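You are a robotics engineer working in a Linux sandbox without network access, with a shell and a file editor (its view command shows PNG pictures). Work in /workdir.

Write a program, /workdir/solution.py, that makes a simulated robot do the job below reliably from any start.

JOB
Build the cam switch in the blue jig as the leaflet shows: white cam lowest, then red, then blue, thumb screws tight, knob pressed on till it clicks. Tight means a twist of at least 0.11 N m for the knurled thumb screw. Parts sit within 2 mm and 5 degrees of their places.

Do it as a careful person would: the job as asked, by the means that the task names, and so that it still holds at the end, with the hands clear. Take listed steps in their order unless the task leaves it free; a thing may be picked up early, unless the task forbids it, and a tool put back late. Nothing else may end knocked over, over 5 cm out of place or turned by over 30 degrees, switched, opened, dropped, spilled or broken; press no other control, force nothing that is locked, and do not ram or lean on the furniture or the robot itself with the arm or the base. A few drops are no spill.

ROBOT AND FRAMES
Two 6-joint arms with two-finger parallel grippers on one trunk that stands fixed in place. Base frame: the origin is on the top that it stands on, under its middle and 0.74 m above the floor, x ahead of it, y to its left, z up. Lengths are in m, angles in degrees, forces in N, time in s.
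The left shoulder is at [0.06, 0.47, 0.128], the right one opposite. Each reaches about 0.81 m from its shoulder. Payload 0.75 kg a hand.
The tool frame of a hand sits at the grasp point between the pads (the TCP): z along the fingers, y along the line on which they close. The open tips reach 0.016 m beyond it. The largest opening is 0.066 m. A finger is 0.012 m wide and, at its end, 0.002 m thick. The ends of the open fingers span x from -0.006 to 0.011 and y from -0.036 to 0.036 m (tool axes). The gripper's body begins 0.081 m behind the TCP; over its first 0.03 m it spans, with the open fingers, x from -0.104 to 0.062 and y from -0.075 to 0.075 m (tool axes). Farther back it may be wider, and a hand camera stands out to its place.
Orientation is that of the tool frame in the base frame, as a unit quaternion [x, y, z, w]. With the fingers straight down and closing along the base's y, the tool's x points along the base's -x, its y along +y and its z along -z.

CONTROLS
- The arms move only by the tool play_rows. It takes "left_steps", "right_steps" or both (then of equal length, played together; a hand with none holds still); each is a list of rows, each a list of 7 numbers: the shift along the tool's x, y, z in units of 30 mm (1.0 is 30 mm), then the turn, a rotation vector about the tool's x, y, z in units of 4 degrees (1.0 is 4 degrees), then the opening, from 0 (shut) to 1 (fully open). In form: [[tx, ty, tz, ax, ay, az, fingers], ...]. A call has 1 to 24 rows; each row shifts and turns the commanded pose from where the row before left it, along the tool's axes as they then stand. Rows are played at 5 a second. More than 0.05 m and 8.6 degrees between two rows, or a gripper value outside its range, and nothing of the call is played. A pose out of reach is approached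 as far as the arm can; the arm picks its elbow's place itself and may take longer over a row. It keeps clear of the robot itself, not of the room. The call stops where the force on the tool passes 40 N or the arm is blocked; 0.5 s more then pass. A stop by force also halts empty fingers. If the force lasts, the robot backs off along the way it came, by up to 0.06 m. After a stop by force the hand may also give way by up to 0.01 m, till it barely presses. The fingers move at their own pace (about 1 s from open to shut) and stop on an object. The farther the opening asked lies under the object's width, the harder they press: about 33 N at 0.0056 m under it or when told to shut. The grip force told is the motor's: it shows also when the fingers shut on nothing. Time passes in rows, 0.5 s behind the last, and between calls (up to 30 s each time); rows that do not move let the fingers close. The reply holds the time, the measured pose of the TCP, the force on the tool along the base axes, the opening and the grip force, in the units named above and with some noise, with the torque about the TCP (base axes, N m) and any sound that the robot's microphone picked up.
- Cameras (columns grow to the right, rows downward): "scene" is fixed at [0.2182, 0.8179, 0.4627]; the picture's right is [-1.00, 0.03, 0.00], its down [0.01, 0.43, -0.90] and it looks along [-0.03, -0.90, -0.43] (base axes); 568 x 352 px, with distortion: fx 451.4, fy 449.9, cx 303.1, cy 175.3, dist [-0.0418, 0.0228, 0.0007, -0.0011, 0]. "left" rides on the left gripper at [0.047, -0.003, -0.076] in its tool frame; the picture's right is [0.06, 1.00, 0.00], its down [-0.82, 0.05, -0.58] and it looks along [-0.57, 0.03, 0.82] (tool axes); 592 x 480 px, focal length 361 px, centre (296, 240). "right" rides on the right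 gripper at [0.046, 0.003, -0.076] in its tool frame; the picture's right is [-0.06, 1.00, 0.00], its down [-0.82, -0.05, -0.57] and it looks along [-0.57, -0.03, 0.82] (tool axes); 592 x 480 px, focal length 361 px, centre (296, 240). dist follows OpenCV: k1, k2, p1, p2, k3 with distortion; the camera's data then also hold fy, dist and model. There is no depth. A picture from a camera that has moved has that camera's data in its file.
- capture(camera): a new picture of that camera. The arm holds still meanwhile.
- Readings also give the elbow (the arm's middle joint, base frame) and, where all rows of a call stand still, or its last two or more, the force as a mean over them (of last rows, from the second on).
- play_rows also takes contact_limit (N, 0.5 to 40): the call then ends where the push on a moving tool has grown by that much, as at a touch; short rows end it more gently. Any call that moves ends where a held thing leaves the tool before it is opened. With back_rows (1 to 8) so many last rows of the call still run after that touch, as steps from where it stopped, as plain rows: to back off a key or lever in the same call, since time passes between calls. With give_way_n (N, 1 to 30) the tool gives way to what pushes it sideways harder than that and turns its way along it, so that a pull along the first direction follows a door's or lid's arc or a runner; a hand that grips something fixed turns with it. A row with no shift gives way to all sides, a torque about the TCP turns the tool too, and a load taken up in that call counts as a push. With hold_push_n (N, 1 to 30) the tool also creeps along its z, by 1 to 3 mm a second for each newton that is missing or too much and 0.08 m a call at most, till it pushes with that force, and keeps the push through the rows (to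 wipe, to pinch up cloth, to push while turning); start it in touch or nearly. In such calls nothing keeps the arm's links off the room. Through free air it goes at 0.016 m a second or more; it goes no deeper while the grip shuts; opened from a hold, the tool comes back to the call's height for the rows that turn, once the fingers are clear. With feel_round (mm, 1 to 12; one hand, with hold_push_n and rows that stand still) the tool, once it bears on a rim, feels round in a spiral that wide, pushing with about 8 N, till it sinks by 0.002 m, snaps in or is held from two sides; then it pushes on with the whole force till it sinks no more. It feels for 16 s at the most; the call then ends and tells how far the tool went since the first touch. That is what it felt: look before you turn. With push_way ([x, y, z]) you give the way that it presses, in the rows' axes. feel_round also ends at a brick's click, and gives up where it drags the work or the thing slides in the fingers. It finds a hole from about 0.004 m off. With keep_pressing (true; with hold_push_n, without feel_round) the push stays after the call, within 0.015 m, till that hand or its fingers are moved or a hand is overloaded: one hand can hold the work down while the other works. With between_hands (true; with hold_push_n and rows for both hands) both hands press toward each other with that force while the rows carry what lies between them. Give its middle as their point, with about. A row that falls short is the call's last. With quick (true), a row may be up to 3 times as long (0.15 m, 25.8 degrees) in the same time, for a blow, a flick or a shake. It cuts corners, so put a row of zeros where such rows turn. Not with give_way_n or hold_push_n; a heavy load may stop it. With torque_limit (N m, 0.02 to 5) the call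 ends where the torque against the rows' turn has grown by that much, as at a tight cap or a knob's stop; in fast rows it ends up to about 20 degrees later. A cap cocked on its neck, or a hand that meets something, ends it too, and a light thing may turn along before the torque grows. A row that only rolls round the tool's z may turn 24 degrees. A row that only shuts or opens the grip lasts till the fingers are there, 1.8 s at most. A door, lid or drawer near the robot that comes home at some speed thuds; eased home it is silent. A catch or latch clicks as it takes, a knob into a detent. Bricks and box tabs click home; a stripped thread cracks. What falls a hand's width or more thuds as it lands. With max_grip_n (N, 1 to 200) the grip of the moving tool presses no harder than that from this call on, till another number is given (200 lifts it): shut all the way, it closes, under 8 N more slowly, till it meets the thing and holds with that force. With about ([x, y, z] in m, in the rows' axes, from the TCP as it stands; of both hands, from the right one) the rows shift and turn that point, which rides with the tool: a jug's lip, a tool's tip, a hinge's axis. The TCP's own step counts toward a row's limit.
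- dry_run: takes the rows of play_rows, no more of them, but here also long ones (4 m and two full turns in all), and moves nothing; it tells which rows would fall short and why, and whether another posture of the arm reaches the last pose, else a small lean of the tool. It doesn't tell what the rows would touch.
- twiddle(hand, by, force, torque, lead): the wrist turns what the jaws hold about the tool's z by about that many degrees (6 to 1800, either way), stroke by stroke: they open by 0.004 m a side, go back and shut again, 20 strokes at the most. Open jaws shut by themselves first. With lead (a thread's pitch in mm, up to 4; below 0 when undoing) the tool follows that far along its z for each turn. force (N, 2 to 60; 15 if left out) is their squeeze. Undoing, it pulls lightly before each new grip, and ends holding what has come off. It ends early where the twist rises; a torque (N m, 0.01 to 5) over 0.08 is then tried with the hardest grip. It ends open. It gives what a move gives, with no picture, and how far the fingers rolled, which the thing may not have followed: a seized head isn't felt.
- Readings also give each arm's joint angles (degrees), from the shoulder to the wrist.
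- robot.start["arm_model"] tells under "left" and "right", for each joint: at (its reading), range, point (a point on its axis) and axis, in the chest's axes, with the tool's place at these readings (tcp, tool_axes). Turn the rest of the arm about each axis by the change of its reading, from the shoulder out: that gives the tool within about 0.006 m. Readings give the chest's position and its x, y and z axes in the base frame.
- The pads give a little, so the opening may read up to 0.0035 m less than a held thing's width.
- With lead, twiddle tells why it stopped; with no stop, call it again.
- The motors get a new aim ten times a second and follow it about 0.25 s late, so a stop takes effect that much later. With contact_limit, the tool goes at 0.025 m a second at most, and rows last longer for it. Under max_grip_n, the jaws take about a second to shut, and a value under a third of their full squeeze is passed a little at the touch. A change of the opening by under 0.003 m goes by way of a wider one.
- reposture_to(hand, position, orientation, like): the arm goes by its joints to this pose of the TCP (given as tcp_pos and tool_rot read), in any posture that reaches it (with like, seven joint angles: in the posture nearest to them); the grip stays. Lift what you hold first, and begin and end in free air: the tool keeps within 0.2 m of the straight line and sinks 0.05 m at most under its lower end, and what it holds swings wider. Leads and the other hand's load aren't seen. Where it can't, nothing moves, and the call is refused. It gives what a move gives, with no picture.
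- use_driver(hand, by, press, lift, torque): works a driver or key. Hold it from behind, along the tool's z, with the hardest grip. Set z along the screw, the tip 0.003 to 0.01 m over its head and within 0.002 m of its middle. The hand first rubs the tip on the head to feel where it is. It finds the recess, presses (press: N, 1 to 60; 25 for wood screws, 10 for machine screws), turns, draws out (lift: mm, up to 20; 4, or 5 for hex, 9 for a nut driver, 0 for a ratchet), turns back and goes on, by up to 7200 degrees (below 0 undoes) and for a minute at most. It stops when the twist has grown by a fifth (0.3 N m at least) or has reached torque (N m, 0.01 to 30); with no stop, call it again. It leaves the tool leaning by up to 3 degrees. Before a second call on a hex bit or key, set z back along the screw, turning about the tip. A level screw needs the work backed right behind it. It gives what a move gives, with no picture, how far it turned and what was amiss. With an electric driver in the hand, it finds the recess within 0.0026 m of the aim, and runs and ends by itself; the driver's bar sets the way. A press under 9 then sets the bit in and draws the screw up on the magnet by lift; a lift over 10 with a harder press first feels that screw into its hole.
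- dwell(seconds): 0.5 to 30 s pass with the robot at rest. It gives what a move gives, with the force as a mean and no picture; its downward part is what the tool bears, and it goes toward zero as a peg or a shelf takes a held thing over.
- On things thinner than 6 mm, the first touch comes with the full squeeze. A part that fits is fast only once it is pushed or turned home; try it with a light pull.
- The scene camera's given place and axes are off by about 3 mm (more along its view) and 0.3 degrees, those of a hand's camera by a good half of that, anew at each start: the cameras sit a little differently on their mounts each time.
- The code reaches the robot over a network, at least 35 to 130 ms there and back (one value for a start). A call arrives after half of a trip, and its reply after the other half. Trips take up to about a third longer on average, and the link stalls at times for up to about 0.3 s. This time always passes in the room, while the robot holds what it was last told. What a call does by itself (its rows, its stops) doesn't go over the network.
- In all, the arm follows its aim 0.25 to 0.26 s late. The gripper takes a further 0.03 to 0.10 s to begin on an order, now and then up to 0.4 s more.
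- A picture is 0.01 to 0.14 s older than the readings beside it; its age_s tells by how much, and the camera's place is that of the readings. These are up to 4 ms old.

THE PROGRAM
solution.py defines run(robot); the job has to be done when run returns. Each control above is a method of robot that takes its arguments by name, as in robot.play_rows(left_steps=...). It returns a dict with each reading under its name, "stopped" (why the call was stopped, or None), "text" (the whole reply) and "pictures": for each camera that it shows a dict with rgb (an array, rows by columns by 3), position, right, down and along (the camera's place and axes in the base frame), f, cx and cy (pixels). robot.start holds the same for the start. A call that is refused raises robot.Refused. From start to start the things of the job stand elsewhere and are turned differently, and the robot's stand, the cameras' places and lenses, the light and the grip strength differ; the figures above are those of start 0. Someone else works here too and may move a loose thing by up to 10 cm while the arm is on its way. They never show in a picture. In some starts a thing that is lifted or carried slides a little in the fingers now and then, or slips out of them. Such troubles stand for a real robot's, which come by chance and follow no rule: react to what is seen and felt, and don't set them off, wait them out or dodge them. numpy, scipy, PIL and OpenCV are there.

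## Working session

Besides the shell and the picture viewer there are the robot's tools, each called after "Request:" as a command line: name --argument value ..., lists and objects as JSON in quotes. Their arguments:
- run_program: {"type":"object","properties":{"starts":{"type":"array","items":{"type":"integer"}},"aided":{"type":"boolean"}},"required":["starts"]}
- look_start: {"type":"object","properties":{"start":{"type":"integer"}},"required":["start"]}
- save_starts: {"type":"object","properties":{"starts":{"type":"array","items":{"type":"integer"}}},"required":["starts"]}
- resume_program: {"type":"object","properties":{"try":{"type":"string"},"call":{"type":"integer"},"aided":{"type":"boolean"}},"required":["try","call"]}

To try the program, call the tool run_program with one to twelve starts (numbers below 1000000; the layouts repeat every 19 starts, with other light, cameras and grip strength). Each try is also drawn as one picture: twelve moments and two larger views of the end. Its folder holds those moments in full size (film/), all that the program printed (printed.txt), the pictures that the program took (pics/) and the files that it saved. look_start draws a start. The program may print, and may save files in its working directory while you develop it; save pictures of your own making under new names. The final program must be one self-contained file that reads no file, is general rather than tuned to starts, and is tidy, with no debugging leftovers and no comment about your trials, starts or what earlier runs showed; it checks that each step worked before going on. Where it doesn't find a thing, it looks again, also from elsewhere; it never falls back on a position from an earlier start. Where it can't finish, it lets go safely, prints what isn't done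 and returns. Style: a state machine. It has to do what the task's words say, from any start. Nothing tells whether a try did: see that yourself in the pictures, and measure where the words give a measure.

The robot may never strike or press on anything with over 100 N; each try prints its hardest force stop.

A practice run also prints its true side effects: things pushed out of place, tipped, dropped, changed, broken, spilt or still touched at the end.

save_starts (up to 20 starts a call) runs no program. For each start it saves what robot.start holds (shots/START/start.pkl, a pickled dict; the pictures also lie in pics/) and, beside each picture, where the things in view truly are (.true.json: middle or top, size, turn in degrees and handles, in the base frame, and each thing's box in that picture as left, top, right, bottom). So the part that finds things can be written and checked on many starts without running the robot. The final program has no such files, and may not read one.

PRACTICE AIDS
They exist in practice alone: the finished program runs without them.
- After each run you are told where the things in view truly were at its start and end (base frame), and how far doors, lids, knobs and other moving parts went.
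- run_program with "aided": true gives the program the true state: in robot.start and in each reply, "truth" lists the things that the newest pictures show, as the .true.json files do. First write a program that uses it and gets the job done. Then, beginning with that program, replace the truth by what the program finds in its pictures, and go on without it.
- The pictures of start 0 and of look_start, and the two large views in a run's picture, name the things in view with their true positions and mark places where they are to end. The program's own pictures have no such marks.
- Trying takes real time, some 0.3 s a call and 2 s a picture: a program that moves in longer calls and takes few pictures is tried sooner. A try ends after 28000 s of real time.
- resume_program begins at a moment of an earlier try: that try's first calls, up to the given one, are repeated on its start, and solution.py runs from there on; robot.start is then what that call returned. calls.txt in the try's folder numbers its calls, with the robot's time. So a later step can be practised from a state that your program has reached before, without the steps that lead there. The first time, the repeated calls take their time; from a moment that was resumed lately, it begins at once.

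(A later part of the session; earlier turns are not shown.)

```bash
cd /workdir && cat src/job.py
```

```text
# ---------------------------------------------------------------- the job

Plan = namedtuple('Plan', 'cost arm thing hold opening seat')
SURVEY = [(25, 290, 25), (55, 370, 0), (85, 290, 0), (100, 170, 0), (55, 200, 10)]
SPOTS = [np.array([x, y, 0.0]) for x in (10, 150, 290) for y in (-330, -210, -90, 90, 210, 330)]
HEAD_WIDTH = 15.6
JUST_TAKEN = np.array([2, 0.4, 0.6, 0.01, 0.01, 0.02])
STEADY = np.array([1, 0.3, 0.25, 0.005, 0.005, 0.01])
SLID = np.array([4, 0.4, 4, 0.012, 0.12, 0.02])


def raised(place, by):
    return pose((0, 0, by)) @ place


def hovering(pick):
    """From where the hand looks at what it is about to take."""
    return raised(pick, 17) @ pose((0, 0, -28))


def crowding(room):
    """The cost of having only so many mm of room."""
    return 0.0 if room > 10 else 0.5 * (10 - room) + 4 * max(0, 4 - room) + 20 * max(0, 1 - room)


def strain(arm, tool):
    """The cost of a posture: a wrist turned far from its middle, or the hand close to the mast."""
    roll = np.degrees(abs(arm.model.joints(tool)[5]))
    return max(0.0, roll - 45) / 15 + max(0.0, roll - 140) + max(0.0, 12 - clearance(carry(tool, OPEN_HAND), BODY))


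class Builder:
    """The state machine: each state does one thing, checks it and returns the next state."""

    def __init__(self, robot):
        self.link = Link(robot)
        self.arms = [Arm(self.link, hand) for hand in ('left', 'right')]
        self.bench = Bench([arm.model for arm in self.arms])
        self.views, self.failed = [], []
        self.plan = self.held = self.target = self.seat = self.centre = None
        self.last_seen = np.array([150.0, 0.0, 0.0])
        self.attempts = self.hitches = 0
        self.sought = False

    def run(self):
        state = self.survey
        while state is not None:
            note_state(self, state)  #dev
            try:
                state = state()
            except self.link.robot.Refused:
                note('refused', traceback.format_exc()[-300:])  #dev
                state = self.after_refusal(state)

    def after_refusal(self, state):
        self.attempts += 1
        for arm in self.arms:
            arm.sure_of_aim = False
        if state in (self.give_up, self.finish):
            return None
        return self.give_up if self.attempts > 12 or not self.bench.things else self.choose if self.held is None else self.mend

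    @property
    def step(self):
        return STEPS[len(self.bench.built)]

    # -- getting about

    def way(self, arm, goal, onward=()):
        """A route to a pose, and through others after it, that the robot would follow; or None."""
        if not arm.sure_of_aim:
            arm.regain_aim()
        points = hand_points(max(arm.opening(), arm.grip))
        if self.held is not None and arm is self.plan.arm:
            points = np.vstack([points, carry(self.held, SHAPES[self.step.name].points[::5])])
        beyond = [arm.model.joints(place) for place in onward]
        if any(joints is None for joints in beyond):
            return None
        tried = islice(routes(arm, goal, points, self.bench.obstacles()), 3)
        return next((path for path in tried if arm.allows(path + beyond)), None)

    def travel(self, arm, goal):
        path = self.way(arm, goal)
        return path is not None and arm.follow(path, 40, 1)

    def park(self, arm):
        goal = hanging((290, 450 * arm.side, 200), 0)
        return np.linalg.norm((arm.tool() - goal)[:3, 3]) < 40 or self.travel(arm, goal) or (
            arm.move(raised(arm.tool(), 30), 10) and self.travel(arm, goal))

    def make_way(self, arm):
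        for other in self.arms:
            if other is not arm:
                self.park(other)

    def visit(self, arm, point, back=45, height=150, turn=0):
        """Takes a hand to where its camera has a point in view; tells whether it got there."""
        toward = point - arm.model.shoulder
        heading = np.arctan2(toward[1], toward[0]) + np.radians(turn)
        return self.travel(arm, hanging((point[0], point[1], height), heading) @ pose((back, 0, 0)))

    def view_of(self, point, turn=0):
        """A view of a point from the nearer hand that gets there, or None."""
        for arm in sorted(self.arms, key=lambda arm: np.linalg.norm(point - arm.model.shoulder)):
            self.make_way(arm)
            if any(self.visit(arm, point, back, 140 + point[2] / 2, turn) for back in (45, 80, 115)):
                return arm.look()
        return None

    # -- planning

    def room_at(self, pick, thing, opening):
        return clearance(carry(pick, hand_points(opening)), self.bench.obstacles(thing) + BODY)

    def plans_with(self, cost, arm, thing, hold):
        """Plans that take a thing in this way, one for each way round that it fits its seat."""
        step, pick = self.step, thing.pose @ hold.taking
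        if any(arm.model.joints(place) is None for place in (pick, hovering(pick), raised(pick, 65))):
            return
        spares = (12, 7) if np.allclose(hold.taking, hold.keeping) else (15, 12)
        openings = [min(hold.width + spare, FULL_OPENING) for spare in spares]
        rooms = [crowding(self.room_at(pick, thing, opening)) + 3 * k for k, opening in enumerate(openings)]
        cost += min(rooms) + strain(arm, pick) + min(30, self.bench.ground.intrusion(carry(pick, OPEN_HAND)) / 2)
        cost += 25 * sum(np.abs(gap(pick, other) / (15, 15, 15, 0.2, 0.2, 0.2)).max() < 1 for other in self.failed)
        standing = BODY + [obstacle for name, place in self.bench.built if name == 'screw'
                           for obstacle in obstacles_of(name, self.bench.jig @ place)]
        for turn in {'foot': (0,), 'screw': range(0, 360, 45)}.get(step.name, (0, 180)):
            seat = upright(step.seat, np.radians(turn))
            put = self.bench.jig @ seat @ hold.keeping
            if cost < 200 and all(arm.model.joints(raised(put, by)) is not None for by in (0, step.mouth + 30)):
                extra = 2 * strain(arm, put) + crowding(clearance(carry(put, hand_points(hold.width + 8)), standing))
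                yield Plan(cost + extra, arm, thing, hold, openings[int(np.argmin(rooms))], seat)

    def plans(self, things):
        """Ways to take one of these things, the cheapest first; those that the growing stack hems in go early."""
        options, waiting = [], []
        for arm, thing, hold in product(self.arms, things, holds_for(self.step.name)):
            reach, from_jig = (np.linalg.norm(thing.pose[:2, 3] - point[:2]) for point in (arm.model.shoulder, self.bench.jig[:3, 3]))
            options.append((hold.cost + reach / 40 + min(from_jig, 130) / 4, arm, thing, hold))
        for option in sorted(options, key=lambda option: option[0]):
            while waiting and waiting[0].cost < option[0] + 5:
                yield waiting.pop(0)
            waiting = sorted(waiting + list(self.plans_with(*option)), key=lambda plan: plan.cost)
        yield from waiting

    def first_feasible(self, plans):
        """The cheapest plan that the robot would follow; each pose is asked about only once."""
        answers = {}

        def reachable(arm, *poses):
            key = (arm.hand, poses[-1].round(2).tobytes())
            if key not in answers:
                self.make_way(arm)
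                answers[key] = self.way(arm, poses[0], poses[1:]) is not None
            return answers[key]

        for plan in plans:
            pick, put = plan.thing.pose @ plan.hold.taking, self.bench.jig @ plan.seat @ plan.hold.keeping
            if len(answers) > 150:
                break
            if (reachable(plan.arm, hovering(pick), raised(pick, 17), pick)
                    and reachable(plan.arm, raised(put, self.step.mouth + 25), put)):
                return plan
        return None

    def free_places(self, arm):
        """Poses of the tool that stand the held part on bare table, the handiest first."""
        obstacles, found = self.bench.obstacles() + BODY, []
        points = np.vstack([OPEN_HAND, carry(self.held, SHAPES[self.step.name].points[::5])])
        for x, y, turn in product(range(60, 340, 35), range(-330, 340, 35), np.radians(range(0, 360, 60))):
            tool = upright((x, y, 0), turn) @ inverse(self.held)
            if self.bench.ground.is_bare(np.array([x, y])) and arm.model.joints(tool) is not None:
                placed = carry(tool, points)
                cost = np.linalg.norm((tool - arm.tool())[:2, 3]) / 15 + strain(arm, tool) + self.bench.ground.intrusion(placed)
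                found.append((cost + 2 * max(0.0, 25 - clearance(placed, obstacles)), tool))
        return [tool for _, tool in sorted(found, key=lambda entry: entry[0])[:25]]

    # -- seeing

    def fit_held(self, view, spread=STEADY):
        """Brings the held part's pose in the hand up to date; tells whether it was seen."""
        members, guess = [(SHAPES[self.step.name], np.eye(4))], inverse(view.mount) @ self.held
        axes = np.kron(np.eye(2), self.held[:3, :3])
        tight, loose = (axes.T @ np.diag(1 / np.square(sizes)) @ axes for sizes in (spread, SLID))
        fit = best_of(fit_edges(view, members, guess, tight, (), (5, 3, 2), start)
                      for start in (guess, slide(view, members, guess, 8)[1]))
        moved = np.linalg.norm(gap(guess, fit.place)[:3]) > (0.5 if spread is STEADY else 2.5)
        if moved or fit.score < 0.6:
            tipped = [inverse(view.mount) @ pose((0, 0, 12 + down), rotation_of(Y * tip)) @ pose((0, 0, -12)) @ self.held
                      for down, tip in product((0, 3, 6), np.radians([0, 4, -4, 9, -9, 15, -15]))]
            other = best_of(fit_edges(view, members, guess, loose, (), (5, 3, 2), slide(view, members, start, 20)[1])
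                            for start in tipped)
            note('doubt', fit.score, other.score, gap(self.held, view.mount @ other.place))  #dev
            fit = other if other.score > fit.score + 0.02 else fit
        note_fit(view, 'held', members, fit, (), gap(guess, fit.place))  #dev
        if fit.score > 0.5 and (moved or spread is not STEADY or np.linalg.norm(gap(guess, fit.place)[:3]) > 0.5):
            self.held = view.mount @ fit.place
        return fit.score > 0.45

    def sight_seat(self):
        """Looks at the held part and the stack together; the seat's pose as this arm reckons it, or None."""
        view = self.plan.arm.look()
        if not self.holding() or not self.fit_held(view):
            return None
        blockers = [(SHAPES[self.step.name], inverse(view.mount) @ self.held)]
        stack = self.bench.find_stack(view, blockers)
        if stack.score < 0.35 and stack.count > 300:
            return None
        if stack.score < 0.42 or stack.count < 120:
            stack.place = view.place(self.bench.jig)
        if not self.bench.wanted('plate'):
            stack = self.bench.find_top(view, stack, blockers)
        seat = view.camera() @ stack.place @ self.plan.seat
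        if self.step.name == 'screw':
            seat = seat @ upright((0, 0, 0), yaw_of(inverse(seat) @ self.plan.arm.tool() @ self.held))
        return seat

    def find_screw(self, view, thing):
        """The fit of a screw that stands, perhaps leaning, in the holder."""
        holder = self.bench.named('holder')[0]
        stand = best_fit(view, 'holder', [view.place(holder.pose)], 8, LYING)
        guess = (stand.place if stand.score > 0.5 else view.place(holder.pose)) @ inverse(holder.pose) @ thing.pose
        fit = best_fit(view, 'screw head', [guess], 6, np.array([3, 3, 0.3, 1e-3, 1e-3, 1e-3]))
        note_fit(view, 'screw', [(SHAPES['screw head'], np.eye(4))], fit, (), gap(guess, fit.place))  #dev
        lean = np.cross(Z, gap(guess, fit.place)[:3]) / 73
        fit.place = fit.place @ pose((0, 0, 94), rotation_of(lean)) @ pose((0, 0, -94))
        return fit

    def holding(self):
        return abs(self.plan.arm.opening() + 1.2 - self.plan.hold.width) < 2.5

    def is_seated(self, view):
        """Whether a view shows the part in its seat."""
        name = self.step.name
        members, covering = [(SHAPES[name], np.eye(4))], [(SHAPES[name], view.place(self.bench.jig @ self.plan.seat))]
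        stack = self.bench.find_stack(view, covering)
        if stack.score < 0.42:
            stack.place = view.place(self.bench.jig)
        base = (stack if self.bench.wanted('plate') else self.bench.find_top(view, stack, covering)).place
        guess = base @ self.plan.seat
        if name == 'bridge':
            pixels = view.project(carry(guess, list(product(np.linspace(-2.8, 2.8, 7), np.linspace(-5, 5, 9), [12.8]))))
            share = view.sample((view.colours['copper'] | view.colours['glare']).astype(np.float32), pixels).mean()
            note('copper', 100 * share)  #dev
            return share > 0.7
        blockers, lean = [(shape, base @ place) for shape, place in self.bench.members()], 0.002 if name == 'screw' else 0.03
        fit = best_of(fit_edges(view, members, guess, np.array([0.5, 0.5, 5, lean, lean, 0.08]), blockers, (5, 3, 2),
                                guess @ pose((0, 0, by))) for by in (0, 3, 6, 10, 14))
        off = gap(guess, fit.place)
        note_fit(view, 'placed', members, fit, blockers, off)  #dev
        return fit.score > 0.42 and abs(off[2] - 0.3) < 3

    # -- states: finding

    def survey(self):
        """Looks over the table with both hands' cameras."""
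        for arm in self.arms:
            arm.regain_aim()
            for angle, reach, turn in SURVEY:
                heading = -arm.side * np.radians(angle)
                position = arm.model.shoulder * (1, 1, 0) + (reach * np.cos(heading), reach * np.sin(heading), 190)
                arm.move(nudged(hanging(position, heading - arm.side * np.radians(turn)), [0, 0, 0, 0, 0.21, 0]), 45, 1)
                self.views.append(arm.look())
        self.bench.find_jig(self.views)
        return self.give_up if self.bench.jig is None else self.calibrate

    def calibrate(self):
        """Each hand looks at the jig from close by; then the earlier pictures are read again."""
        rough = len(self.bench.calibration.sightings)
        for arm in self.arms:
            self.park(arm)
        for arm in self.arms:
            good = 0
            for back, height, turn in ((45, 150, 0), (60, 130, 35), (60, 130, -35), (80, 180, 0), (45, 150, 70), (45, 150, -70)):
                if good < 2 and self.visit(arm, self.bench.jig[:3, 3], back, height, turn * arm.side):
                    self.views.append(arm.look())
                    good += self.bench.find_empty_jig(self.views[-1])
            self.park(arm)
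            if not good:
                return self.give_up
        del self.bench.calibration.sightings[:rough]
        self.bench.calibration.solve(4)
        self.bench.find_jig(self.views[:2 * len(SURVEY)])
        for view in self.views:
            self.bench.take_in(view)
        self.bench.add_screws()
        return self.choose

    def seek(self):
< truncated lines 291-293 >
...spot - self.last_seen))
        for spot, turn in [(self.last_seen * (1, 1, 0), turn) for turn in (0, 55, -55)] + [(spot, 0) for spot in spots]:
            view = self.view_of(spot, turn)
            if view is not None:
                self.bench.take_in(view)
                if not self.bench.lacks(name):
                    break
        return self.choose

    def choose(self):
        if len(self.bench.built) >= LIMIT: return dev_end(self)  #dev
        if len(self.bench.built) == len(STEPS):
            return self.finish
        if self.bench.lacks(self.step.name) and not self.sought:
            return self.seek
        self.attempts += 1
        if self.attempts > 12:
            return self.give_up
        things = self.bench.named(self.step.name)
        plan = self.first_feasible(self.plans(things))
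        if plan is None:
            self.last_seen = things[0].pose[:3, 3] if things else self.last_seen
            return self.give_up if self.sought else self.seek
        self.plan, self.last_seen, self.sought, self.hitches = plan, plan.thing.pose[:3, 3], False, 0
        note_plan(self)  #dev
        return self.approach

    # -- states: taking

    def approach(self):
        """Looks at the part from above, and goes on if it lies as planned."""
        arm, thing = self.plan.arm, self.plan.thing
        arm.grip, before = FULL_OPENING, thing.pose
        pick = before @ self.plan.hold.taking
        room = self.room_at(pick, thing, self.plan.opening)
        self.make_way(arm)
        if not (thing.name in LARGE and self.travel(arm, hovering(pick) @ pose((18, 0, 0))) or self.travel(arm, hovering(pick))):
            self.failed.append(pick)
            return self.choose
        view = arm.look()
        shown = self.bench.take_in(view)
        fit = self.find_screw(view, thing) if thing.name == 'screw' else shown.get(thing)
        if fit is None or fit.score < 0.4 or thing.name != self.step.name:
            thing.misses += 1
            self.failed.append(pick)
            return self.choose
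        place = view.camera() @ fit.place
        self.target = place if thing.name == 'screw' else levelled(place, place[2, 3])
        if abs(wrap(yaw_of(place) - yaw_of(before))) > np.pi / 2 and thing.name != 'foot':
            self.target = self.target @ HALF_TURN
        off = gap(before, self.target)
        hemmed = self.room_at(self.target @ self.plan.hold.taking, thing, self.plan.opening) < min(room - 2, 3)
        moved = np.linalg.norm(off[:2]) > 12 or abs(off[5]) > 0.15 or hemmed
        return self.choose if moved and thing.name != 'screw' else self.grasp

    def grasp(self):
        arm, hold, shape = self.plan.arm, self.plan.hold, SHAPES[self.step.name]
        clear = min(shape.high[2] + TIP - hold.taking[2, 3], 14) + 4
        arm.grip = self.plan.opening
        if not arm.poise(self.target @ hold.taking, np.eye(4), clear + 2):
            return self.let_go
        view = arm.look()
        if self.step.name == 'screw':
            fit = best_fit(view, 'screw head', [view.place(self.target)], 3, np.array([3, 3, 0.5, 1e-3, 1e-3, 1e-3]))
        else:
            fit = best_fit(view, self.step.name, [view.place(self.target)], 3, np.array([3, 3, 0.7, 0.006, 0.006, 0.05]))
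        note_fit(view, 'near', [(shape, np.eye(4))], fit, (), gap(view.place(self.target), fit.place))  #dev
        if fit.score < 0.4:
            return self.let_go
        self.target = view.camera() @ fit.place
        pick = self.target @ hold.taking
        arm.settle(pick, over=clear - 3, within=1.1, turn=1.5, lean=1.2, tries=4)
        if not arm.settle(pick, within=2.2, turn=5, lean=3, tries=0):
            return self.let_go
        start = arm.joints()
        arm.sink(start, pick[2, 3], arc=clear + 8, pace=6)
        over = arm.tool()[2, 3] - pick[2, 3]
        if over > 1.2:
            arm.sink(start, pick[2, 3] - min(over, 3), arc=clear + 8)
        if arm.tool()[2, 3] - pick[2, 3] > 4:
            return self.let_go
        held, nominal = inverse(arm.tool()) @ self.target, inverse(hold.keeping)
        tipped = vector_of(held[:3, :3] @ nominal[:3, :3].T)[1]
        self.held = pose((held[0, 3], 0, held[2, 3]), rotation_of(Y * tipped) @ nominal[:3, :3])
        arm.set_grip(0, max_grip_n=200)
        note('grip', arm.opening(), arm.reading('gripper_force'), gap(nominal, held))  #dev
        return self.lift if self.holding() else self.let_go

    def lift(self):
        arm = self.plan.arm
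        self.bench.things.remove(self.plan.thing)
        height = 55 if self.step.name == 'screw' else 25
        arm.move(self.target @ pose((0, 0, height)) @ inverse(self.target) @ arm.tool(), 12, 1)
        return self.bring if self.holding() and self.fit_held(arm.look(), JUST_TAKEN) else self.mend

    def let_go(self):
        """Leaves the part where it lies, to try another way."""
        arm = self.plan.arm
        self.failed.append(self.target @ self.plan.hold.taking)
        self.held = None
        arm.set_grip(self.plan.opening)
        arm.move(hovering(arm.tool()), 10)
        return self.choose

    # -- states: placing

    def bring(self):
        arm = self.plan.arm
        over = raised(self.bench.jig @ self.plan.seat, self.step.mouth + 22)
        seat = self.sight_seat() if self.travel(arm, over @ inverse(self.held)) else None
        if seat is None or not arm.poise(raised(seat, self.step.mouth - 1), self.held, 10):
            return self.mend
        return self.align

    def align(self):
        """Looks and corrects till the part hangs over its seat; after misses it aims a little aside."""
        arm = self.plan.arm
        aside = 0.9 * (self.hitches > 1) * np.array([np.cos(2.4 * self.hitches), np.sin(2.4 * self.hitches), 0])
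        for _ in range(5):
            self.seat = self.sight_seat()
            if self.seat is None:
                return self.mend
            goal = raised(self.seat, self.step.mouth - 1) @ pose(aside)
            if arm.settle(goal, self.held, 2.5, 0.65, 0.8, 1.0, 0):
                break
            arm.settle(goal, self.held, 4)
        return self.insert if self.holding() and arm.settle(goal, self.held, 0, 2, 3, 3, 0) else self.mend

    def insert(self):
        """Lowers the part in small steps, and backs off if it stops short of its seat."""
        arm, step = self.plan.arm, self.step
        start, level = arm.joints(), self.seat[2, 3]
        lowest = carry(inverse(self.held), [(-3, 0, TIP), (9, 0, TIP)])[:, 2].min()
        floor = {'bridge': step.mouth - lowest, 'screw': 9, 'knob': 5}.get(step.name, 0)
        arc = (arm.tool() @ self.held)[2, 3] - level - step.mouth + 3
        depths = np.linspace(step.mouth - 3, floor - 2.5, int((step.mouth - floor) / 5) + 2)
        self.link.sounds = ''
        for depth in np.r_[depths[:-1][:3], depths[4:-1:2], depths[-1]]:
            arm.sink(start, level + depth, self.held, arc)
            height = (arm.tool() @ self.held)[2, 3] - level
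            if height > depth + 4.5 or not self.holding():
                break
        note('inserted', height, floor)  #dev
        if not self.holding():
            return self.mend
        if height < floor + 2.5:
            return self.press if step.name == 'knob' else self.release
        self.hitches += 1
        arm.move(raised(arm.tool(), step.mouth + 8 - height), 8)
        if self.hitches > 6 or not arm.poise(raised(self.seat, step.mouth - 1), self.held, 10):
            return self.mend
        return self.align

    def press(self):
        """Presses the knob on till it clicks."""
        arm = self.plan.arm
        for force in (22, 28, 30):
            if 'snap' not in self.link.sounds and 'click' not in self.link.sounds:
                arm.play([arm.aim] * 12, hold_push_n=force)
                arm.aim, arm.sure_of_aim = arm.told_tool(), False
                note('press', self.link.sounds, (arm.tool() @ self.held)[2, 3])  #dev
        return self.release

    def withdraw(self, opening):
        """Opens the fingers and takes the hand up to where it sees what it held."""
        arm = self.plan.arm
        if arm.sure_of_aim:
            arm.play(arm.aims([arm.command_for(arm.joints(), np.zeros(6))], 5))
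        arm.set_grip(opening, max_grip_n=200)
        self.held = None
        arm.move(raised(arm.tool(), 26), 8)
        arm.grip = FULL_OPENING
        for back in (40, 20, 0):
            path = arm.line(raised(arm.tool(), 28) @ pose((back, 0, 0)))
            if path and arm.allows(path):
                arm.follow(path, 15, 1)
                break

    def release(self):
        self.withdraw(self.plan.hold.width + (6 if self.step.name == 'screw' else 8))
        return self.reach_head if self.step.name == 'screw' else self.check

    def check(self):
        """Counts the part as built if a picture shows it in its seat."""
        seat = self.bench.jig @ self.plan.seat
        views = chain([self.plan.arm.look()], (self.view_of(seat[:3, 3], turn) for turn in (45, -45)))
        if any(view is not None and self.is_seated(view) for view in views):
            self.bench.built.append((self.step.name, self.plan.seat))
            self.attempts, self.failed = 0, []
            return self.choose
        self.last_seen = seat[:3, 3]
        return self.reach_head if self.step.name == 'screw' else self.choose

    # -- states: tightening

    def reach_head(self):
        """Sets a hand's fingers, straight down, round the head of the screw that stands in its hole."""
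        self.attempts += 1
        seat, plans = upright(self.step.seat), []
        for arm, heading in product(self.arms, np.radians(range(0, 360, 20))):
            hold = hanging((0, 0, 92 + TIP), heading)
            tool = self.bench.jig @ seat @ hold
            if all(arm.model.joints(raised(tool, by)) is not None for by in (0, 40)):
                cost = strain(arm, tool) - min(clearance(carry(tool, OPEN_HAND), BODY), 70) / 4 + 6 * (arm is not self.plan.arm)
                plans.append(Plan(cost, arm, None, Hold(0, HEAD_WIDTH, hold, hold), HEAD_WIDTH + 6, seat))
        for self.plan in sorted(plans, key=lambda plan: plan.cost) if self.attempts < 12 else ():
            arm, tool = self.plan.arm, self.bench.jig @ seat @ self.plan.hold.taking
            self.make_way(arm)
            if self.way(arm, raised(tool, 36), [tool]) is not None and self.travel(arm, raised(tool, 36)):
                break
        else:
            return self.give_up
        arm.grip = self.plan.opening
        arm.poise(tool, np.eye(4), 25)
        view = arm.look()
        stack = self.bench.find_stack(view)
        tool = (view.camera() @ stack.place if stack.score > 0.42 else self.bench.jig) @ seat @ self.plan.hold.taking
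        arm.settle(tool, over=19, within=0.7, turn=3, lean=1.2)
        start = arm.joints()
        for by in (12, 5, 0):
            arm.sink(start, tool[2, 3] + by, arc=12)
            if arm.tool()[2, 3] > tool[2, 3] + by + 4.5:
                self.withdraw(self.plan.opening)
                return self.reach_head
        self.target = pose(tool[:3, 3], arm.tool()[:3, :3])
        return self.tighten

    def stroke(self, low, high, squeeze, torque, pace):
        """Takes the screw's head anew and turns it; tells whether it resisted with that torque."""
        arm = self.plan.arm
        arm.set_grip(HEAD_WIDTH + 5)
        if not arm.sure_of_aim:
            arm.regain_aim()
        arm.roll(low, 23)
        miss = (arm.model.joints(self.target) - arm.joints())[:5]
        self.centre += np.clip(0.4 * miss, -0.003, 0.003) * (np.abs(miss) > 0.002)
        arm.play(arm.aims([np.r_[self.centre, low]], 5))
        arm.set_grip(0, max_grip_n=squeeze)
        held = self.holding()
        arm.roll(high, pace, torque_limit=torque)
        note('stroke', squeeze, torque, np.degrees(arm.joints()[5] - low), (arm.tool() - self.target)[:3, 3], arm.opening(), arm.reading('wrist_torque')[2], (self.link.reading['stopped'] or '')[30:55])  #dev
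        return held and 'torque' in (self.link.reading['stopped'] or '')

    def tighten(self):
        """Runs the screw down with a light grip, then turns it home with the hardest."""
        arm = self.plan.arm
        low, high = arm.free_roll()
        self.centre = arm.command_for(arm.model.joints(self.target), np.zeros(6))[:5]
        note('range', np.degrees(low), np.degrees(high))  #dev
        first = max(low, (low + high) / 2 - 0.5)
        last = min(high, first + 1.0)
        tight, turned = False, 0.0
        while not tight and turned < 22 * np.pi:
            turned += max(high - low, 0.5)
            if self.stroke(low, high, 15, 0.06, 18) or turned > 15 * np.pi:
                for _ in range(2):
                    self.stroke(first, last, 200, 0.18, 4)
                tight = self.stroke(first, last, 200, 0.12, 2.5)
        self.withdraw(HEAD_WIDTH + 5)
        return self.check if tight else self.reach_head

    # -- states: when something is amiss

    def mend(self):
        """After a hitch on the way: goes on if the part is still held well."""
        arm = self.plan.arm
        self.hitches += 1
        self.last_seen = (arm.tool() @ self.held)[:3, 3]
        arm.set_grip(0)
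        if abs(arm.opening() - self.plan.hold.width) > 0.5 * self.plan.hold.width:
            self.held, arm.grip = None, FULL_OPENING
            arm.move(raised(arm.tool(), 30), 10)
            return self.choose
        arm.move(raised(arm.tool(), 10), 8, 1)
        if self.hitches < 6 and self.holding() and self.fit_held(arm.look(), SLID):
            return self.bring
        return self.set_down if self.hitches > 1 else self.mend

    def put_on_table(self):
        """Stands the held part on a free spot; tells whether it did."""
        arm = self.plan.arm
        for tool in self.free_places(arm):
            if self.way(arm, raised(tool, 30), [tool]) is not None and self.travel(arm, raised(tool, 30)):
                start = arm.joints()
                for by in (14, 7, 2, -2):
                    arm.sink(start, tool[2, 3] + by, arc=0)
                    if arm.tool()[2, 3] > tool[2, 3] + by + 3.5:
                        break
                self.last_seen = (tool @ self.held)[:3, 3]
                self.bench.expect(self.step.name, tool @ self.held)
                self.withdraw(arm.opening() + 12)
                return True
        return False

    def set_down(self):
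        """Puts the part down, to take it anew."""
        self.failed.append(self.target @ self.plan.hold.taking)
        return self.choose if self.put_on_table() else self.give_up

    def give_up(self):
        print('Not done:', ', '.join(step.name for step in STEPS[len(self.bench.built):]))
        if self.held is not None and not self.put_on_table():
            self.withdraw(FULL_OPENING)
        return self.finish

    def finish(self):
        for arm in self.arms:
            self.park(arm)
        return None


def run(robot):
    Builder(robot).run()
```

```bash
cd /workdir && cat src/geom.py src/kin.py src/model.py src/parts.py
```

```text
import math
from collections import namedtuple
from functools import lru_cache
from itertools import chain, islice, product

import cv2
import numpy as np
from scipy.spatial.transform import Rotation

# ---------------------------------------------------------------- poses (mm, 4 x 4)


def pose(position=(0, 0, 0), rotation=None):
    matrix = np.eye(4)
    matrix[:3, 3] = position
    if rotation is not None:
        matrix[:3, :3] = rotation
    return matrix


def rotation_of(vector):
    x, y, z = map(float, vector)
    angle = math.sqrt(x * x + y * y + z * z) + 1e-30
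    cross = np.array([[0, -z, y], [z, 0, -x], [-y, x, 0]]) / angle
    return np.eye(3) + math.sin(angle) * cross + (1 - math.cos(angle)) * cross @ cross


def vector_of(rotation):
    return Rotation.from_matrix(rotation).as_rotvec()


def upright(position, yaw=0.0):
    return pose(position, rotation_of((0, 0, yaw)))


def inverse(matrix):
    back = matrix[:3, :3].T
    return pose(-back @ matrix[:3, 3], back)


def carry(matrix, points):
    return np.asarray(points, float) @ matrix[:3, :3].T + matrix[:3, 3]


def nudged(matrix, step):
    """The pose shifted and turned along its own axes."""
    return matrix @ pose(step[:3], rotation_of(step[3:]))


def gap(start, end):
    """The shift and turn from one pose to another, along the first one's axes."""
    between = inverse(start) @ end
    return np.r_[between[:3, 3], vector_of(between[:3, :3])]


def yaw_of(matrix):
    return np.arctan2(matrix[1, 0], matrix[0, 0])


def levelled(matrix, height=0.0):
    return upright((matrix[0, 3], matrix[1, 3], height), yaw_of(matrix))


def wrap(angle, period=2 * np.pi):
    return (angle + period / 2) % period - period / 2


def unit(vectors):
    return vectors / np.maximum(np.linalg.norm(vectors, axis=-1, keepdims=True), 1e-12)


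# ---------------------------------------------------------------- shapes


def box(half_x, half_y, cut=0.0):
    """A rectangle's outline; its corners may be cut, each by its own length."""
    corners = []
    for k, (sx, sy) in enumerate(((1, 1), (-1, 1), (-1, -1), (1, -1))):
        length = np.broadcast_to(cut, 4)[k]
        ends = [(sx * half_x, sy * (half_y - length)), (sx * (half_x - length), sy * half_y)]
        corners += ends[::sx * sy] if length else ends[:1]
    return np.array(corners, float)


def oval(a, b=None, turn=0.0):
    angles = np.arange(24) * np.pi / 12
    points = np.c_[a * np.cos(angles), (b or a) * np.sin(angles)]
    return points @ rotation_of((0, 0, np.radians(turn)))[:2, :2].T


class Block:
    """An outline swept through levels of (height, inset): a solid, a hole or, with one level, a mark."""

    def __init__(self, outline, levels, at=(0, 0), hole=False, faint=(), core=None):
        along = unit(np.roll(outline, -1, 0) - outline)
        inward = np.c_[-along[:, 1], along[:, 0]]
        before = np.roll(inward, 1, 0)
        mitre = (inward + before) / (1 + (inward * before).sum(1))[:, None]
        self.rings = np.array([np.c_[outline + at + inset * mitre, np.full(len(outline), z)] for z, inset in levels])
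        self.hole, self.faint, self.round = hole, faint, len(outline) >= 24
        rise = self.rings[1:] - self.rings[:-1]
        self.normals = unit(np.cross(np.c_[along, np.zeros(len(along))], rise))
        self.core = core

    def edges(self):
        """Rows of start, end, the two faces' normals, and whether it shows only as an outline."""
        up = np.tile([0.0, 0.0, 1.0], (self.rings.shape[1], 1))
        walls = list(-self.normals if self.hole else self.normals)
        faces = [up] + walls + [up] if self.hole or not walls else [-up] + walls + [up]
        rows = []
        for k, ring in enumerate(self.rings):
            if k not in self.faint:
                rows.append(np.c_[ring, np.roll(ring, -1, 0), faces[k], faces[k + 1], np.zeros(len(ring))])
        for k, wall in enumerate(walls):
            if self.rings[k + 1, 0, 2] - self.rings[k, 0, 2] > 2.5 and not (self.hole and self.round):
                rows.append(np.c_[self.rings[k], self.rings[k + 1], wall, np.roll(wall, 1, 0),
                                  np.full(len(wall), self.round)])
        return np.vstack(rows) if rows else np.zeros((0, 13))

    def volumes(self):
        """Convex pieces, each as the planes that bound it."""
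        if self.core is not None:
            return self.core.volumes()

        def piece(first, last):
            normals = self.normals[first:last].reshape(-1, 3)
            offsets = (normals * self.rings[first:last].reshape(-1, 3)).sum(1)
            caps = [[0, 0, -1, -self.rings[first, 0, 2]], [0, 0, 1, self.rings[last, 0, 2]]]
            return np.vstack([np.c_[normals, offsets], caps])

        count = len(self.normals)
        return [piece(k, k + 1) for k in range(count)] if self.hole else [piece(0, count)][:count]


def passage(planes, origins, rays, margin):
    """Where along each ray a convex piece begins and ends."""
    slope = planes[:, :3] @ rays.T + 1e-11
    cut = (planes[:, 3:] + margin - planes[:, :3] @ origins.T) / slope
    return np.where(slope < 0, cut, 0.0).max(0), np.where(slope > 0, cut, 1.0).min(0)


class Shape:
    """A part's blocks, with points along its edges."""

    def __init__(self, blocks, spacing=1.5):
        self.solids = [v for b in blocks if not b.hole for v in b.volumes()]
        self.holes = [v for b in blocks if b.hole for v in b.volumes()]
        corners = np.vstack([b.rings.reshape(-1, 3) for b in blocks])
        self.low, self.high = corners.min(0), corners.max(0)
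        self.bounds = np.c_[np.vstack([np.eye(3), -np.eye(3)]), np.r_[self.high, -self.low]]
        edges = np.vstack([b.edges() for b in blocks])
        lengths = np.linalg.norm(edges[:, 3:6] - edges[:, :3], axis=1)
        counts = np.maximum(1, np.round(lengths / spacing)).astype(int)
        share = np.concatenate([(np.arange(n) + 0.5) / n for n in counts])[:, None]
        rows = np.repeat(edges, counts, 0)
        self.points = rows[:, :3] * (1 - share) + rows[:, 3:6] * share
        self.tangents = unit(rows[:, 3:6] - rows[:, :3])
        self.weights = np.repeat(np.minimum(1, lengths / counts / spacing), counts)
        self.faces = rows[:, 6:12].reshape(-1, 2, 3)
        self.limb = rows[:, 12] > 0

    def hides(self, points, eye):
        """Which points it hides from the eye (both in its own frame)."""
        hidden = np.zeros(len(points), bool)
        begin, end = passage(self.bounds, points, eye - points, 0.0)
        near = np.flatnonzero(begin < end)
        if not len(near):
            return hidden
        origins, rays = points[near], eye - points[near]
        voids = [passage(planes, origins, rays, 0.08) for planes in self.holes]
        for planes in self.solids:
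            begin, end = passage(planes, origins, rays, -0.04)
            for _ in range(3):
                for first, last in voids:
                    begin = np.where((first <= begin) & (last > begin), last, begin)
            hidden[near[begin < end]] = True
        return hidden

    def facing(self, eye):
        """The numbers of the edge points that show toward the eye."""
        cosines = np.einsum('nkj,nj->nk', self.faces, unit(eye - self.points))
        front = np.flatnonzero(np.where(self.limb, cosines.prod(1) < 0, cosines.max(1) > 0.03))
        return front[~self.hides(self.points[front], eye)]

# ---------------------------------------------------------------- arm geometry

UPPER_ARM, UPPER_ARM_BEND, FOREARM, HAND = 305.85, np.arctan2(59.55, 300), 300.0, 199.8
JOINT_LOW = np.radians([-172, -100, 14, -172, 8, -172])
JOINT_HIGH = np.radians([172, 68, 175, 172, 123, 172])
X, Y, Z = np.eye(3)


def hanging(position, heading):
    """The tool with its fingers down and its camera looking toward the heading."""
    return pose(position, rotation_of(Z * heading) @ np.diag([-1.0, 1.0, -1.0]))


def links(shoulder, joints):
    """The tool's pose, and each joint's point and axis."""
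    waist = rotation_of(Z * joints[0])
    elbow = shoulder + waist @ rotation_of(Y * (joints[1] + UPPER_ARM_BEND)) @ Z * UPPER_ARM
    forearm = waist @ rotation_of(Y * (joints[1] + joints[2]))
    wrist = elbow + forearm @ Z * FOREARM
    rolled = forearm @ rotation_of(Z * joints[3])
    tool = rolled @ rotation_of(Y * joints[4]) @ rotation_of(Z * joints[5])
    points = np.array([shoulder, shoulder, elbow, wrist, wrist, wrist])
    axes = np.array([Z, waist @ Y, waist @ Y, forearm @ Z, rolled @ Y, tool @ Z])
    return pose(wrist + tool @ Z * HAND, tool), points, axes


def joints_for(shoulder, tool):
    """The joint angles that give this pose with the elbow up, or None beyond the arm's length."""
    wrist = tool[:3, 3] - tool[:3, 2] * HAND - shoulder
    cosine = (wrist @ wrist - UPPER_ARM ** 2 - FOREARM ** 2) / (2 * UPPER_ARM * FOREARM)
    if abs(cosine) > 1:
        return None
    bend = np.arccos(cosine)
    waist = np.arctan2(wrist[1], wrist[0])
    lean = np.arctan2(np.hypot(*wrist[:2]), wrist[2]) - np.arctan2(FOREARM * np.sin(bend), UPPER_ARM + FOREARM * cosine)
    rest = (rotation_of(Z * waist) @ rotation_of(Y * (lean + bend))).T @ tool[:3, :3]
    return np.array([waist, lean - UPPER_ARM_BEND, bend + UPPER_ARM_BEND, np.arctan2(rest[1, 2], rest[0, 2]),
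                     np.arccos(np.clip(rest[2, 2], -1, 1)), np.arctan2(rest[2, 1], -rest[2, 0])])


class ArmModel:
    """Where a tool truly is for its joint readings: joint offsets, sag and a shift of the shoulder."""
    SPREAD = np.r_[np.radians([1, 0.6, 0.6, 2.2, 1.5, 2.5, 0.3, 0.5, 0.3, 0.6]), 2, 2, 2]

    def __init__(self, side):
        self.shoulder = np.array([60.0, 470.0 * side, 128.0])
        self.errors = np.zeros(13)

    def moments(self, joints):
        """How hard gravity turns each joint, on a scale of about one."""
        tool, points, axes = links(self.shoulder, joints)
        turning = (np.cross(points[3] + 100 * tool[:3, 2] - points, -Z) * axes).sum(1)
        return turning[1:5] / (300, 300, 100, 100)

    def bend(self, moments):
        return self.errors[:6] + np.r_[0, self.errors[6:10] * moments, 0]

    def links(self, joints, moments=None):
        moments = self.moments(joints) if moments is None else moments
        return links(self.shoulder + self.errors[10:], joints + self.bend(moments))

    def tool(self, joints):
        return self.links(joints)[0]

    def joints(self, tool):
        """The readings at which the tool truly has this pose, or None out of reach."""
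        joints = bent = joints_for(self.shoulder + self.errors[10:], tool)
        if bent is None:
            return None
        for _ in range(3):
            joints = bent - self.bend(self.moments(joints))
        return joints if np.all((joints > JOINT_LOW) & (joints < JOINT_HIGH)) else None


class Calibration:
    """Fits both arms' errors so that what they saw lies flat on the table and the jig stays in one place."""
    PLAY = np.radians([0.05, 0.05, 0.05, 0.2, 0.15, 0.2])
    SLACK = np.diag([0.2, 0.2, 0.3, 0.002, 0.002, 0.002]) ** 2

    def __init__(self, models):
        self.models, self.sightings, self.jig = models, [], None

    def learn(self, view, fit, is_jig=False):
        seen, moments = view.mount @ fit.place, view.model.moments(view.joints)
        self.sightings.append((view.model, view.joints, moments, seen, 4 * np.linalg.inv(fit.information), is_jig))
        if is_jig and self.jig is None:
            self.jig = levelled(view.camera() @ fit.place)

    def solve(self, rounds=2):
        for _ in range(rounds):
            normal = np.diag(np.r_[np.tile(1 / ArmModel.SPREAD ** 2, 2), 1e-6, 1e-6, 1e-2])
            pull = -normal @ np.r_[self.models[0].errors, self.models[1].errors, 0, 0, 0]
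            for model, joints, moments, seen, covariance, is_jig in self.sightings:
                tool, points, axes = model.links(joints, moments)
                found = tool @ seen
                rest = self.jig if is_jig else levelled(found)
                back = rest[:3, :3].T
                twists = np.vstack([back @ np.cross(axes, found[:3, 3] - points).T, back @ axes.T])
                jacobian, first = np.zeros((6, 29)), 13 * self.models.index(model)
                jacobian[:, first:first + 13] = np.c_[twists, twists[:, 1:5] * moments, np.vstack([back, 0 * back])]
                jacobian[:, 26:] = -np.eye(6)[:, [0, 1, 5]]
                rows = slice(0, 6) if is_jig else slice(2, 5)
                noise = covariance + twists * self.PLAY ** 2 @ twists.T + self.SLACK
                miss, jacobian, weight = gap(rest, found)[rows], jacobian[rows], np.linalg.inv(noise[rows, rows])
                weight /= np.sqrt(1 + miss @ weight @ miss / 9)
                normal += jacobian.T @ weight @ jacobian
                pull -= jacobian.T @ weight @ miss
            step = np.linalg.solve(normal, pull)
            for k, model in enumerate(self.models):
                model.errors += step[13 * k:13 * k + 13]
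            if self.jig is not None:
                self.jig = nudged(self.jig, [step[26], step[27], 0, 0, 0, step[28]])

# ---------------------------------------------------------------- the parts (mm; z from the underside)

SIDES = (1, -1)
CORNERS = [(a, b) for a in SIDES for b in SIDES]


def slab(top, bottom=0.0):
    """A square layer of the switch with its two screw holes."""
    body = Block(box(29, 29, 3.1), [(bottom, 0.6), (bottom + 0.6, 0), (top - 0.5, 0), (top, 0.5)], faint=(0,))
    return [body] + [Block(oval(3.15), [(bottom, 0), (top - 1, 0), (top, -1)], (21 * s, 21 * s), hole=True, faint=(0,))
                     for s in SIDES]


def pins(top):
    return [Block(oval(3.75), [(top, 0), (top + 2.9, 0), (top + 5, 1.55)], (21 * s, -21 * s)) for s in SIDES]


def well(radius, top):
    return [Block(oval(radius), [(3, 0), (top - 0.6, 0), (top, -0.6)], hole=True),
            Block(oval(7.85), [(0, 0), (3, 0)], hole=True, faint=(0,))]


def tang(top):
    return Block(box(6, 3.5), [(top - 10.2, 0), (top - 2, 0), (top, 1.2)])


def mark(outline, height, at=(0, 0)):
    return Block(outline, [(height, 0)], at)


def cam(turn):
    return [Block(oval(12.1, 9.9, turn), [(0, 0), (14, 0)]), tang(25)]


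def star_outline():
    angles = np.arange(16) * np.pi / 8
    return np.c_[np.cos(angles), np.sin(angles)] * np.tile([13.75, 11.25], 8)[:, None]


SHAPES = {name: Shape(blocks) for name, blocks in {
    'jig': [Block(box(64.1, 42.05, 5), [(0, 0.6), (0.6, 0), (16, 0)], faint=(0,)),
            Block(box(50, 39, 6), [(16, 0), (22, 0)]),
            Block(box(40.45, 29.45, (0, 0, 9.3, 0)), [(16, 0), (20.5, 0), (22, -1.5)], hole=True)]
    + [Block(oval(4.4), [(16, 0), (17.5, 0)], (57.1 * a, 30.1 * b)) for a, b in CORNERS]
    + [mark(oval(2.05), 22, (45.7 * a, 18.1 * b)) for a, b in CORNERS],
    'foot': [Block(box(40, 29, (1.5, 1.5, 9.1, 1.5)), [(0, 1), (1.2, 0), (6.7, 0)], faint=(0,)),
             Block(box(29, 29, 3.1), [(6.7, 0), (17.5, 0), (18, 0.5)]), mark(oval(10.1), 18), tang(28.3)]
    + slab(18, 6.7)[1:] + pins(18) + [mark(oval(2.75), 8, (34.6 * s, 0)) for s in SIDES],
    'deck': slab(18) + pins(18) + well(12.95, 18)
    + [Block(box(5.3, 12.3), [(3.2, 0), (17.2, 0), (18, -0.8)], (21 * s, 0), hole=True) for s in SIDES],
    'housing': slab(14) + pins(14) + well(15, 14) + [mark(box(0.65, 11), 14, (17.7 * s, 0)) for s in SIDES],
    'plate': slab(9) + [Block(oval(7.5), [(0, 0), (9, 0)], hole=True)]
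    + [Block(oval(2.6), [(9, 0), (12.3, 0), (13.8, 1.3)], (14 * s, 0)) for s in SIDES],
    'bridge': [Block(box(5.05, 12.05), [(0, 0), (12, 0)])]
    + [mark(box(3.7, 11.6), 12.6)] + [mark(oval(2), 13.6, (0, 8.15 * s)) for s in SIDES],
    'white cam': cam(0),
    'red cam': cam(60),
    'blue cam': cam(120),
    'star wheel': [Block(star_outline(), [(0, 0), (10.1, 0)], core=Block(oval(11.25), [(0, 0), (10.1, 0)])),
                   Block(oval(6.95), [(10.1, 0), (28.4, 0), (29.2, 0.8)]), tang(39.2)],
    'dial ring': [Block(oval(20.5), [(0, 0.6), (0.6, 0), (8.8, 0)], faint=(0,)),
                  Block(oval(7.7), [(0, 0), (8.8, 0)], hole=True)]
    + [mark(box(2.7, 0.6), 8.8, (16.25 * s, 0)) for s in SIDES]
    + [mark(oval(radius), 8.8, (0, 16 * s)) for s in SIDES for radius in (1.8, 2.7)],
    'knob': [Block(oval(12.4), [(0, 0), (11, 0)]), Block(box(6.2, 20, 3.6), [(11.8, 0), (26.2, 0), (27, 0.8)]),
             mark(box(1, 18.6), 27)],
    'holder': [Block(box(40.2, 31, 3), [(0, 0), (2, 0)], faint=(0,)), Block(box(40.1, 17.9, 4), [(2, 0), (45, 0)])]
    + [mark(oval(3.5), 45, (24 * s, 0)) for s in SIDES] + [mark(oval(3.75), 2.5, (0, 24.5 * s)) for s in SIDES],
    'screw': [Block(oval(2.3), [(0, 0), (86, 0)]), Block(oval(7.6), [(86, 0), (101.8, 0)])],
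    'screw head': [Block(oval(7.5), [(86.4, 0), (101.6, 0)])],
}.items()}


class Fingers:
    """The outline of both fingers in the tool's frame, as the hand's camera sees it."""
    OUTLINE = np.array([(-22.9, 5.85, -42.1), (-1.74, 0, 16.4), (7.97, 0.55, 17.9), (13.54, 15.1, -11.8)])

    def __init__(self, opening):
        self.lines = np.array([(self.OUTLINE + (0, opening / 2, 0)) * (1, s, 1) for s in SIDES])
        pieces = [(a, b, int(np.linalg.norm(b - a))) for line in self.lines for a, b in zip(line, line[1:])]
        self.points = np.vstack([np.linspace(a, b, 2 * n + 1)[1::2] for a, b, n in pieces])
        self.tangents = np.vstack([np.tile(unit(b - a), (n, 1)) for a, b, n in pieces])
        self.weights = np.ones(len(self.points))

    def facing(self, eye):
        return np.arange(len(self.points))

    def mask(self, picture, place):
        """Marks the pixels that the fingers cover."""
        covered = np.zeros(picture.free.shape, np.uint8)
        for (root, heel, tip, back), side in zip(self.lines, SIDES):
            root, knee = root + (root - heel) * 0.15, back + (back - tip) * 0.68
            corners = [root, heel, tip, knee, knee + (0, 90 * side, 0), root + (0, 130 * side, 0)]
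            cv2.fillPoly(covered, [np.round(picture.project(carry(place, corners))).astype(np.int32)], 1)
        picture.free = cv2.dilate(covered, np.ones((7, 7), np.uint8)) == 0
```

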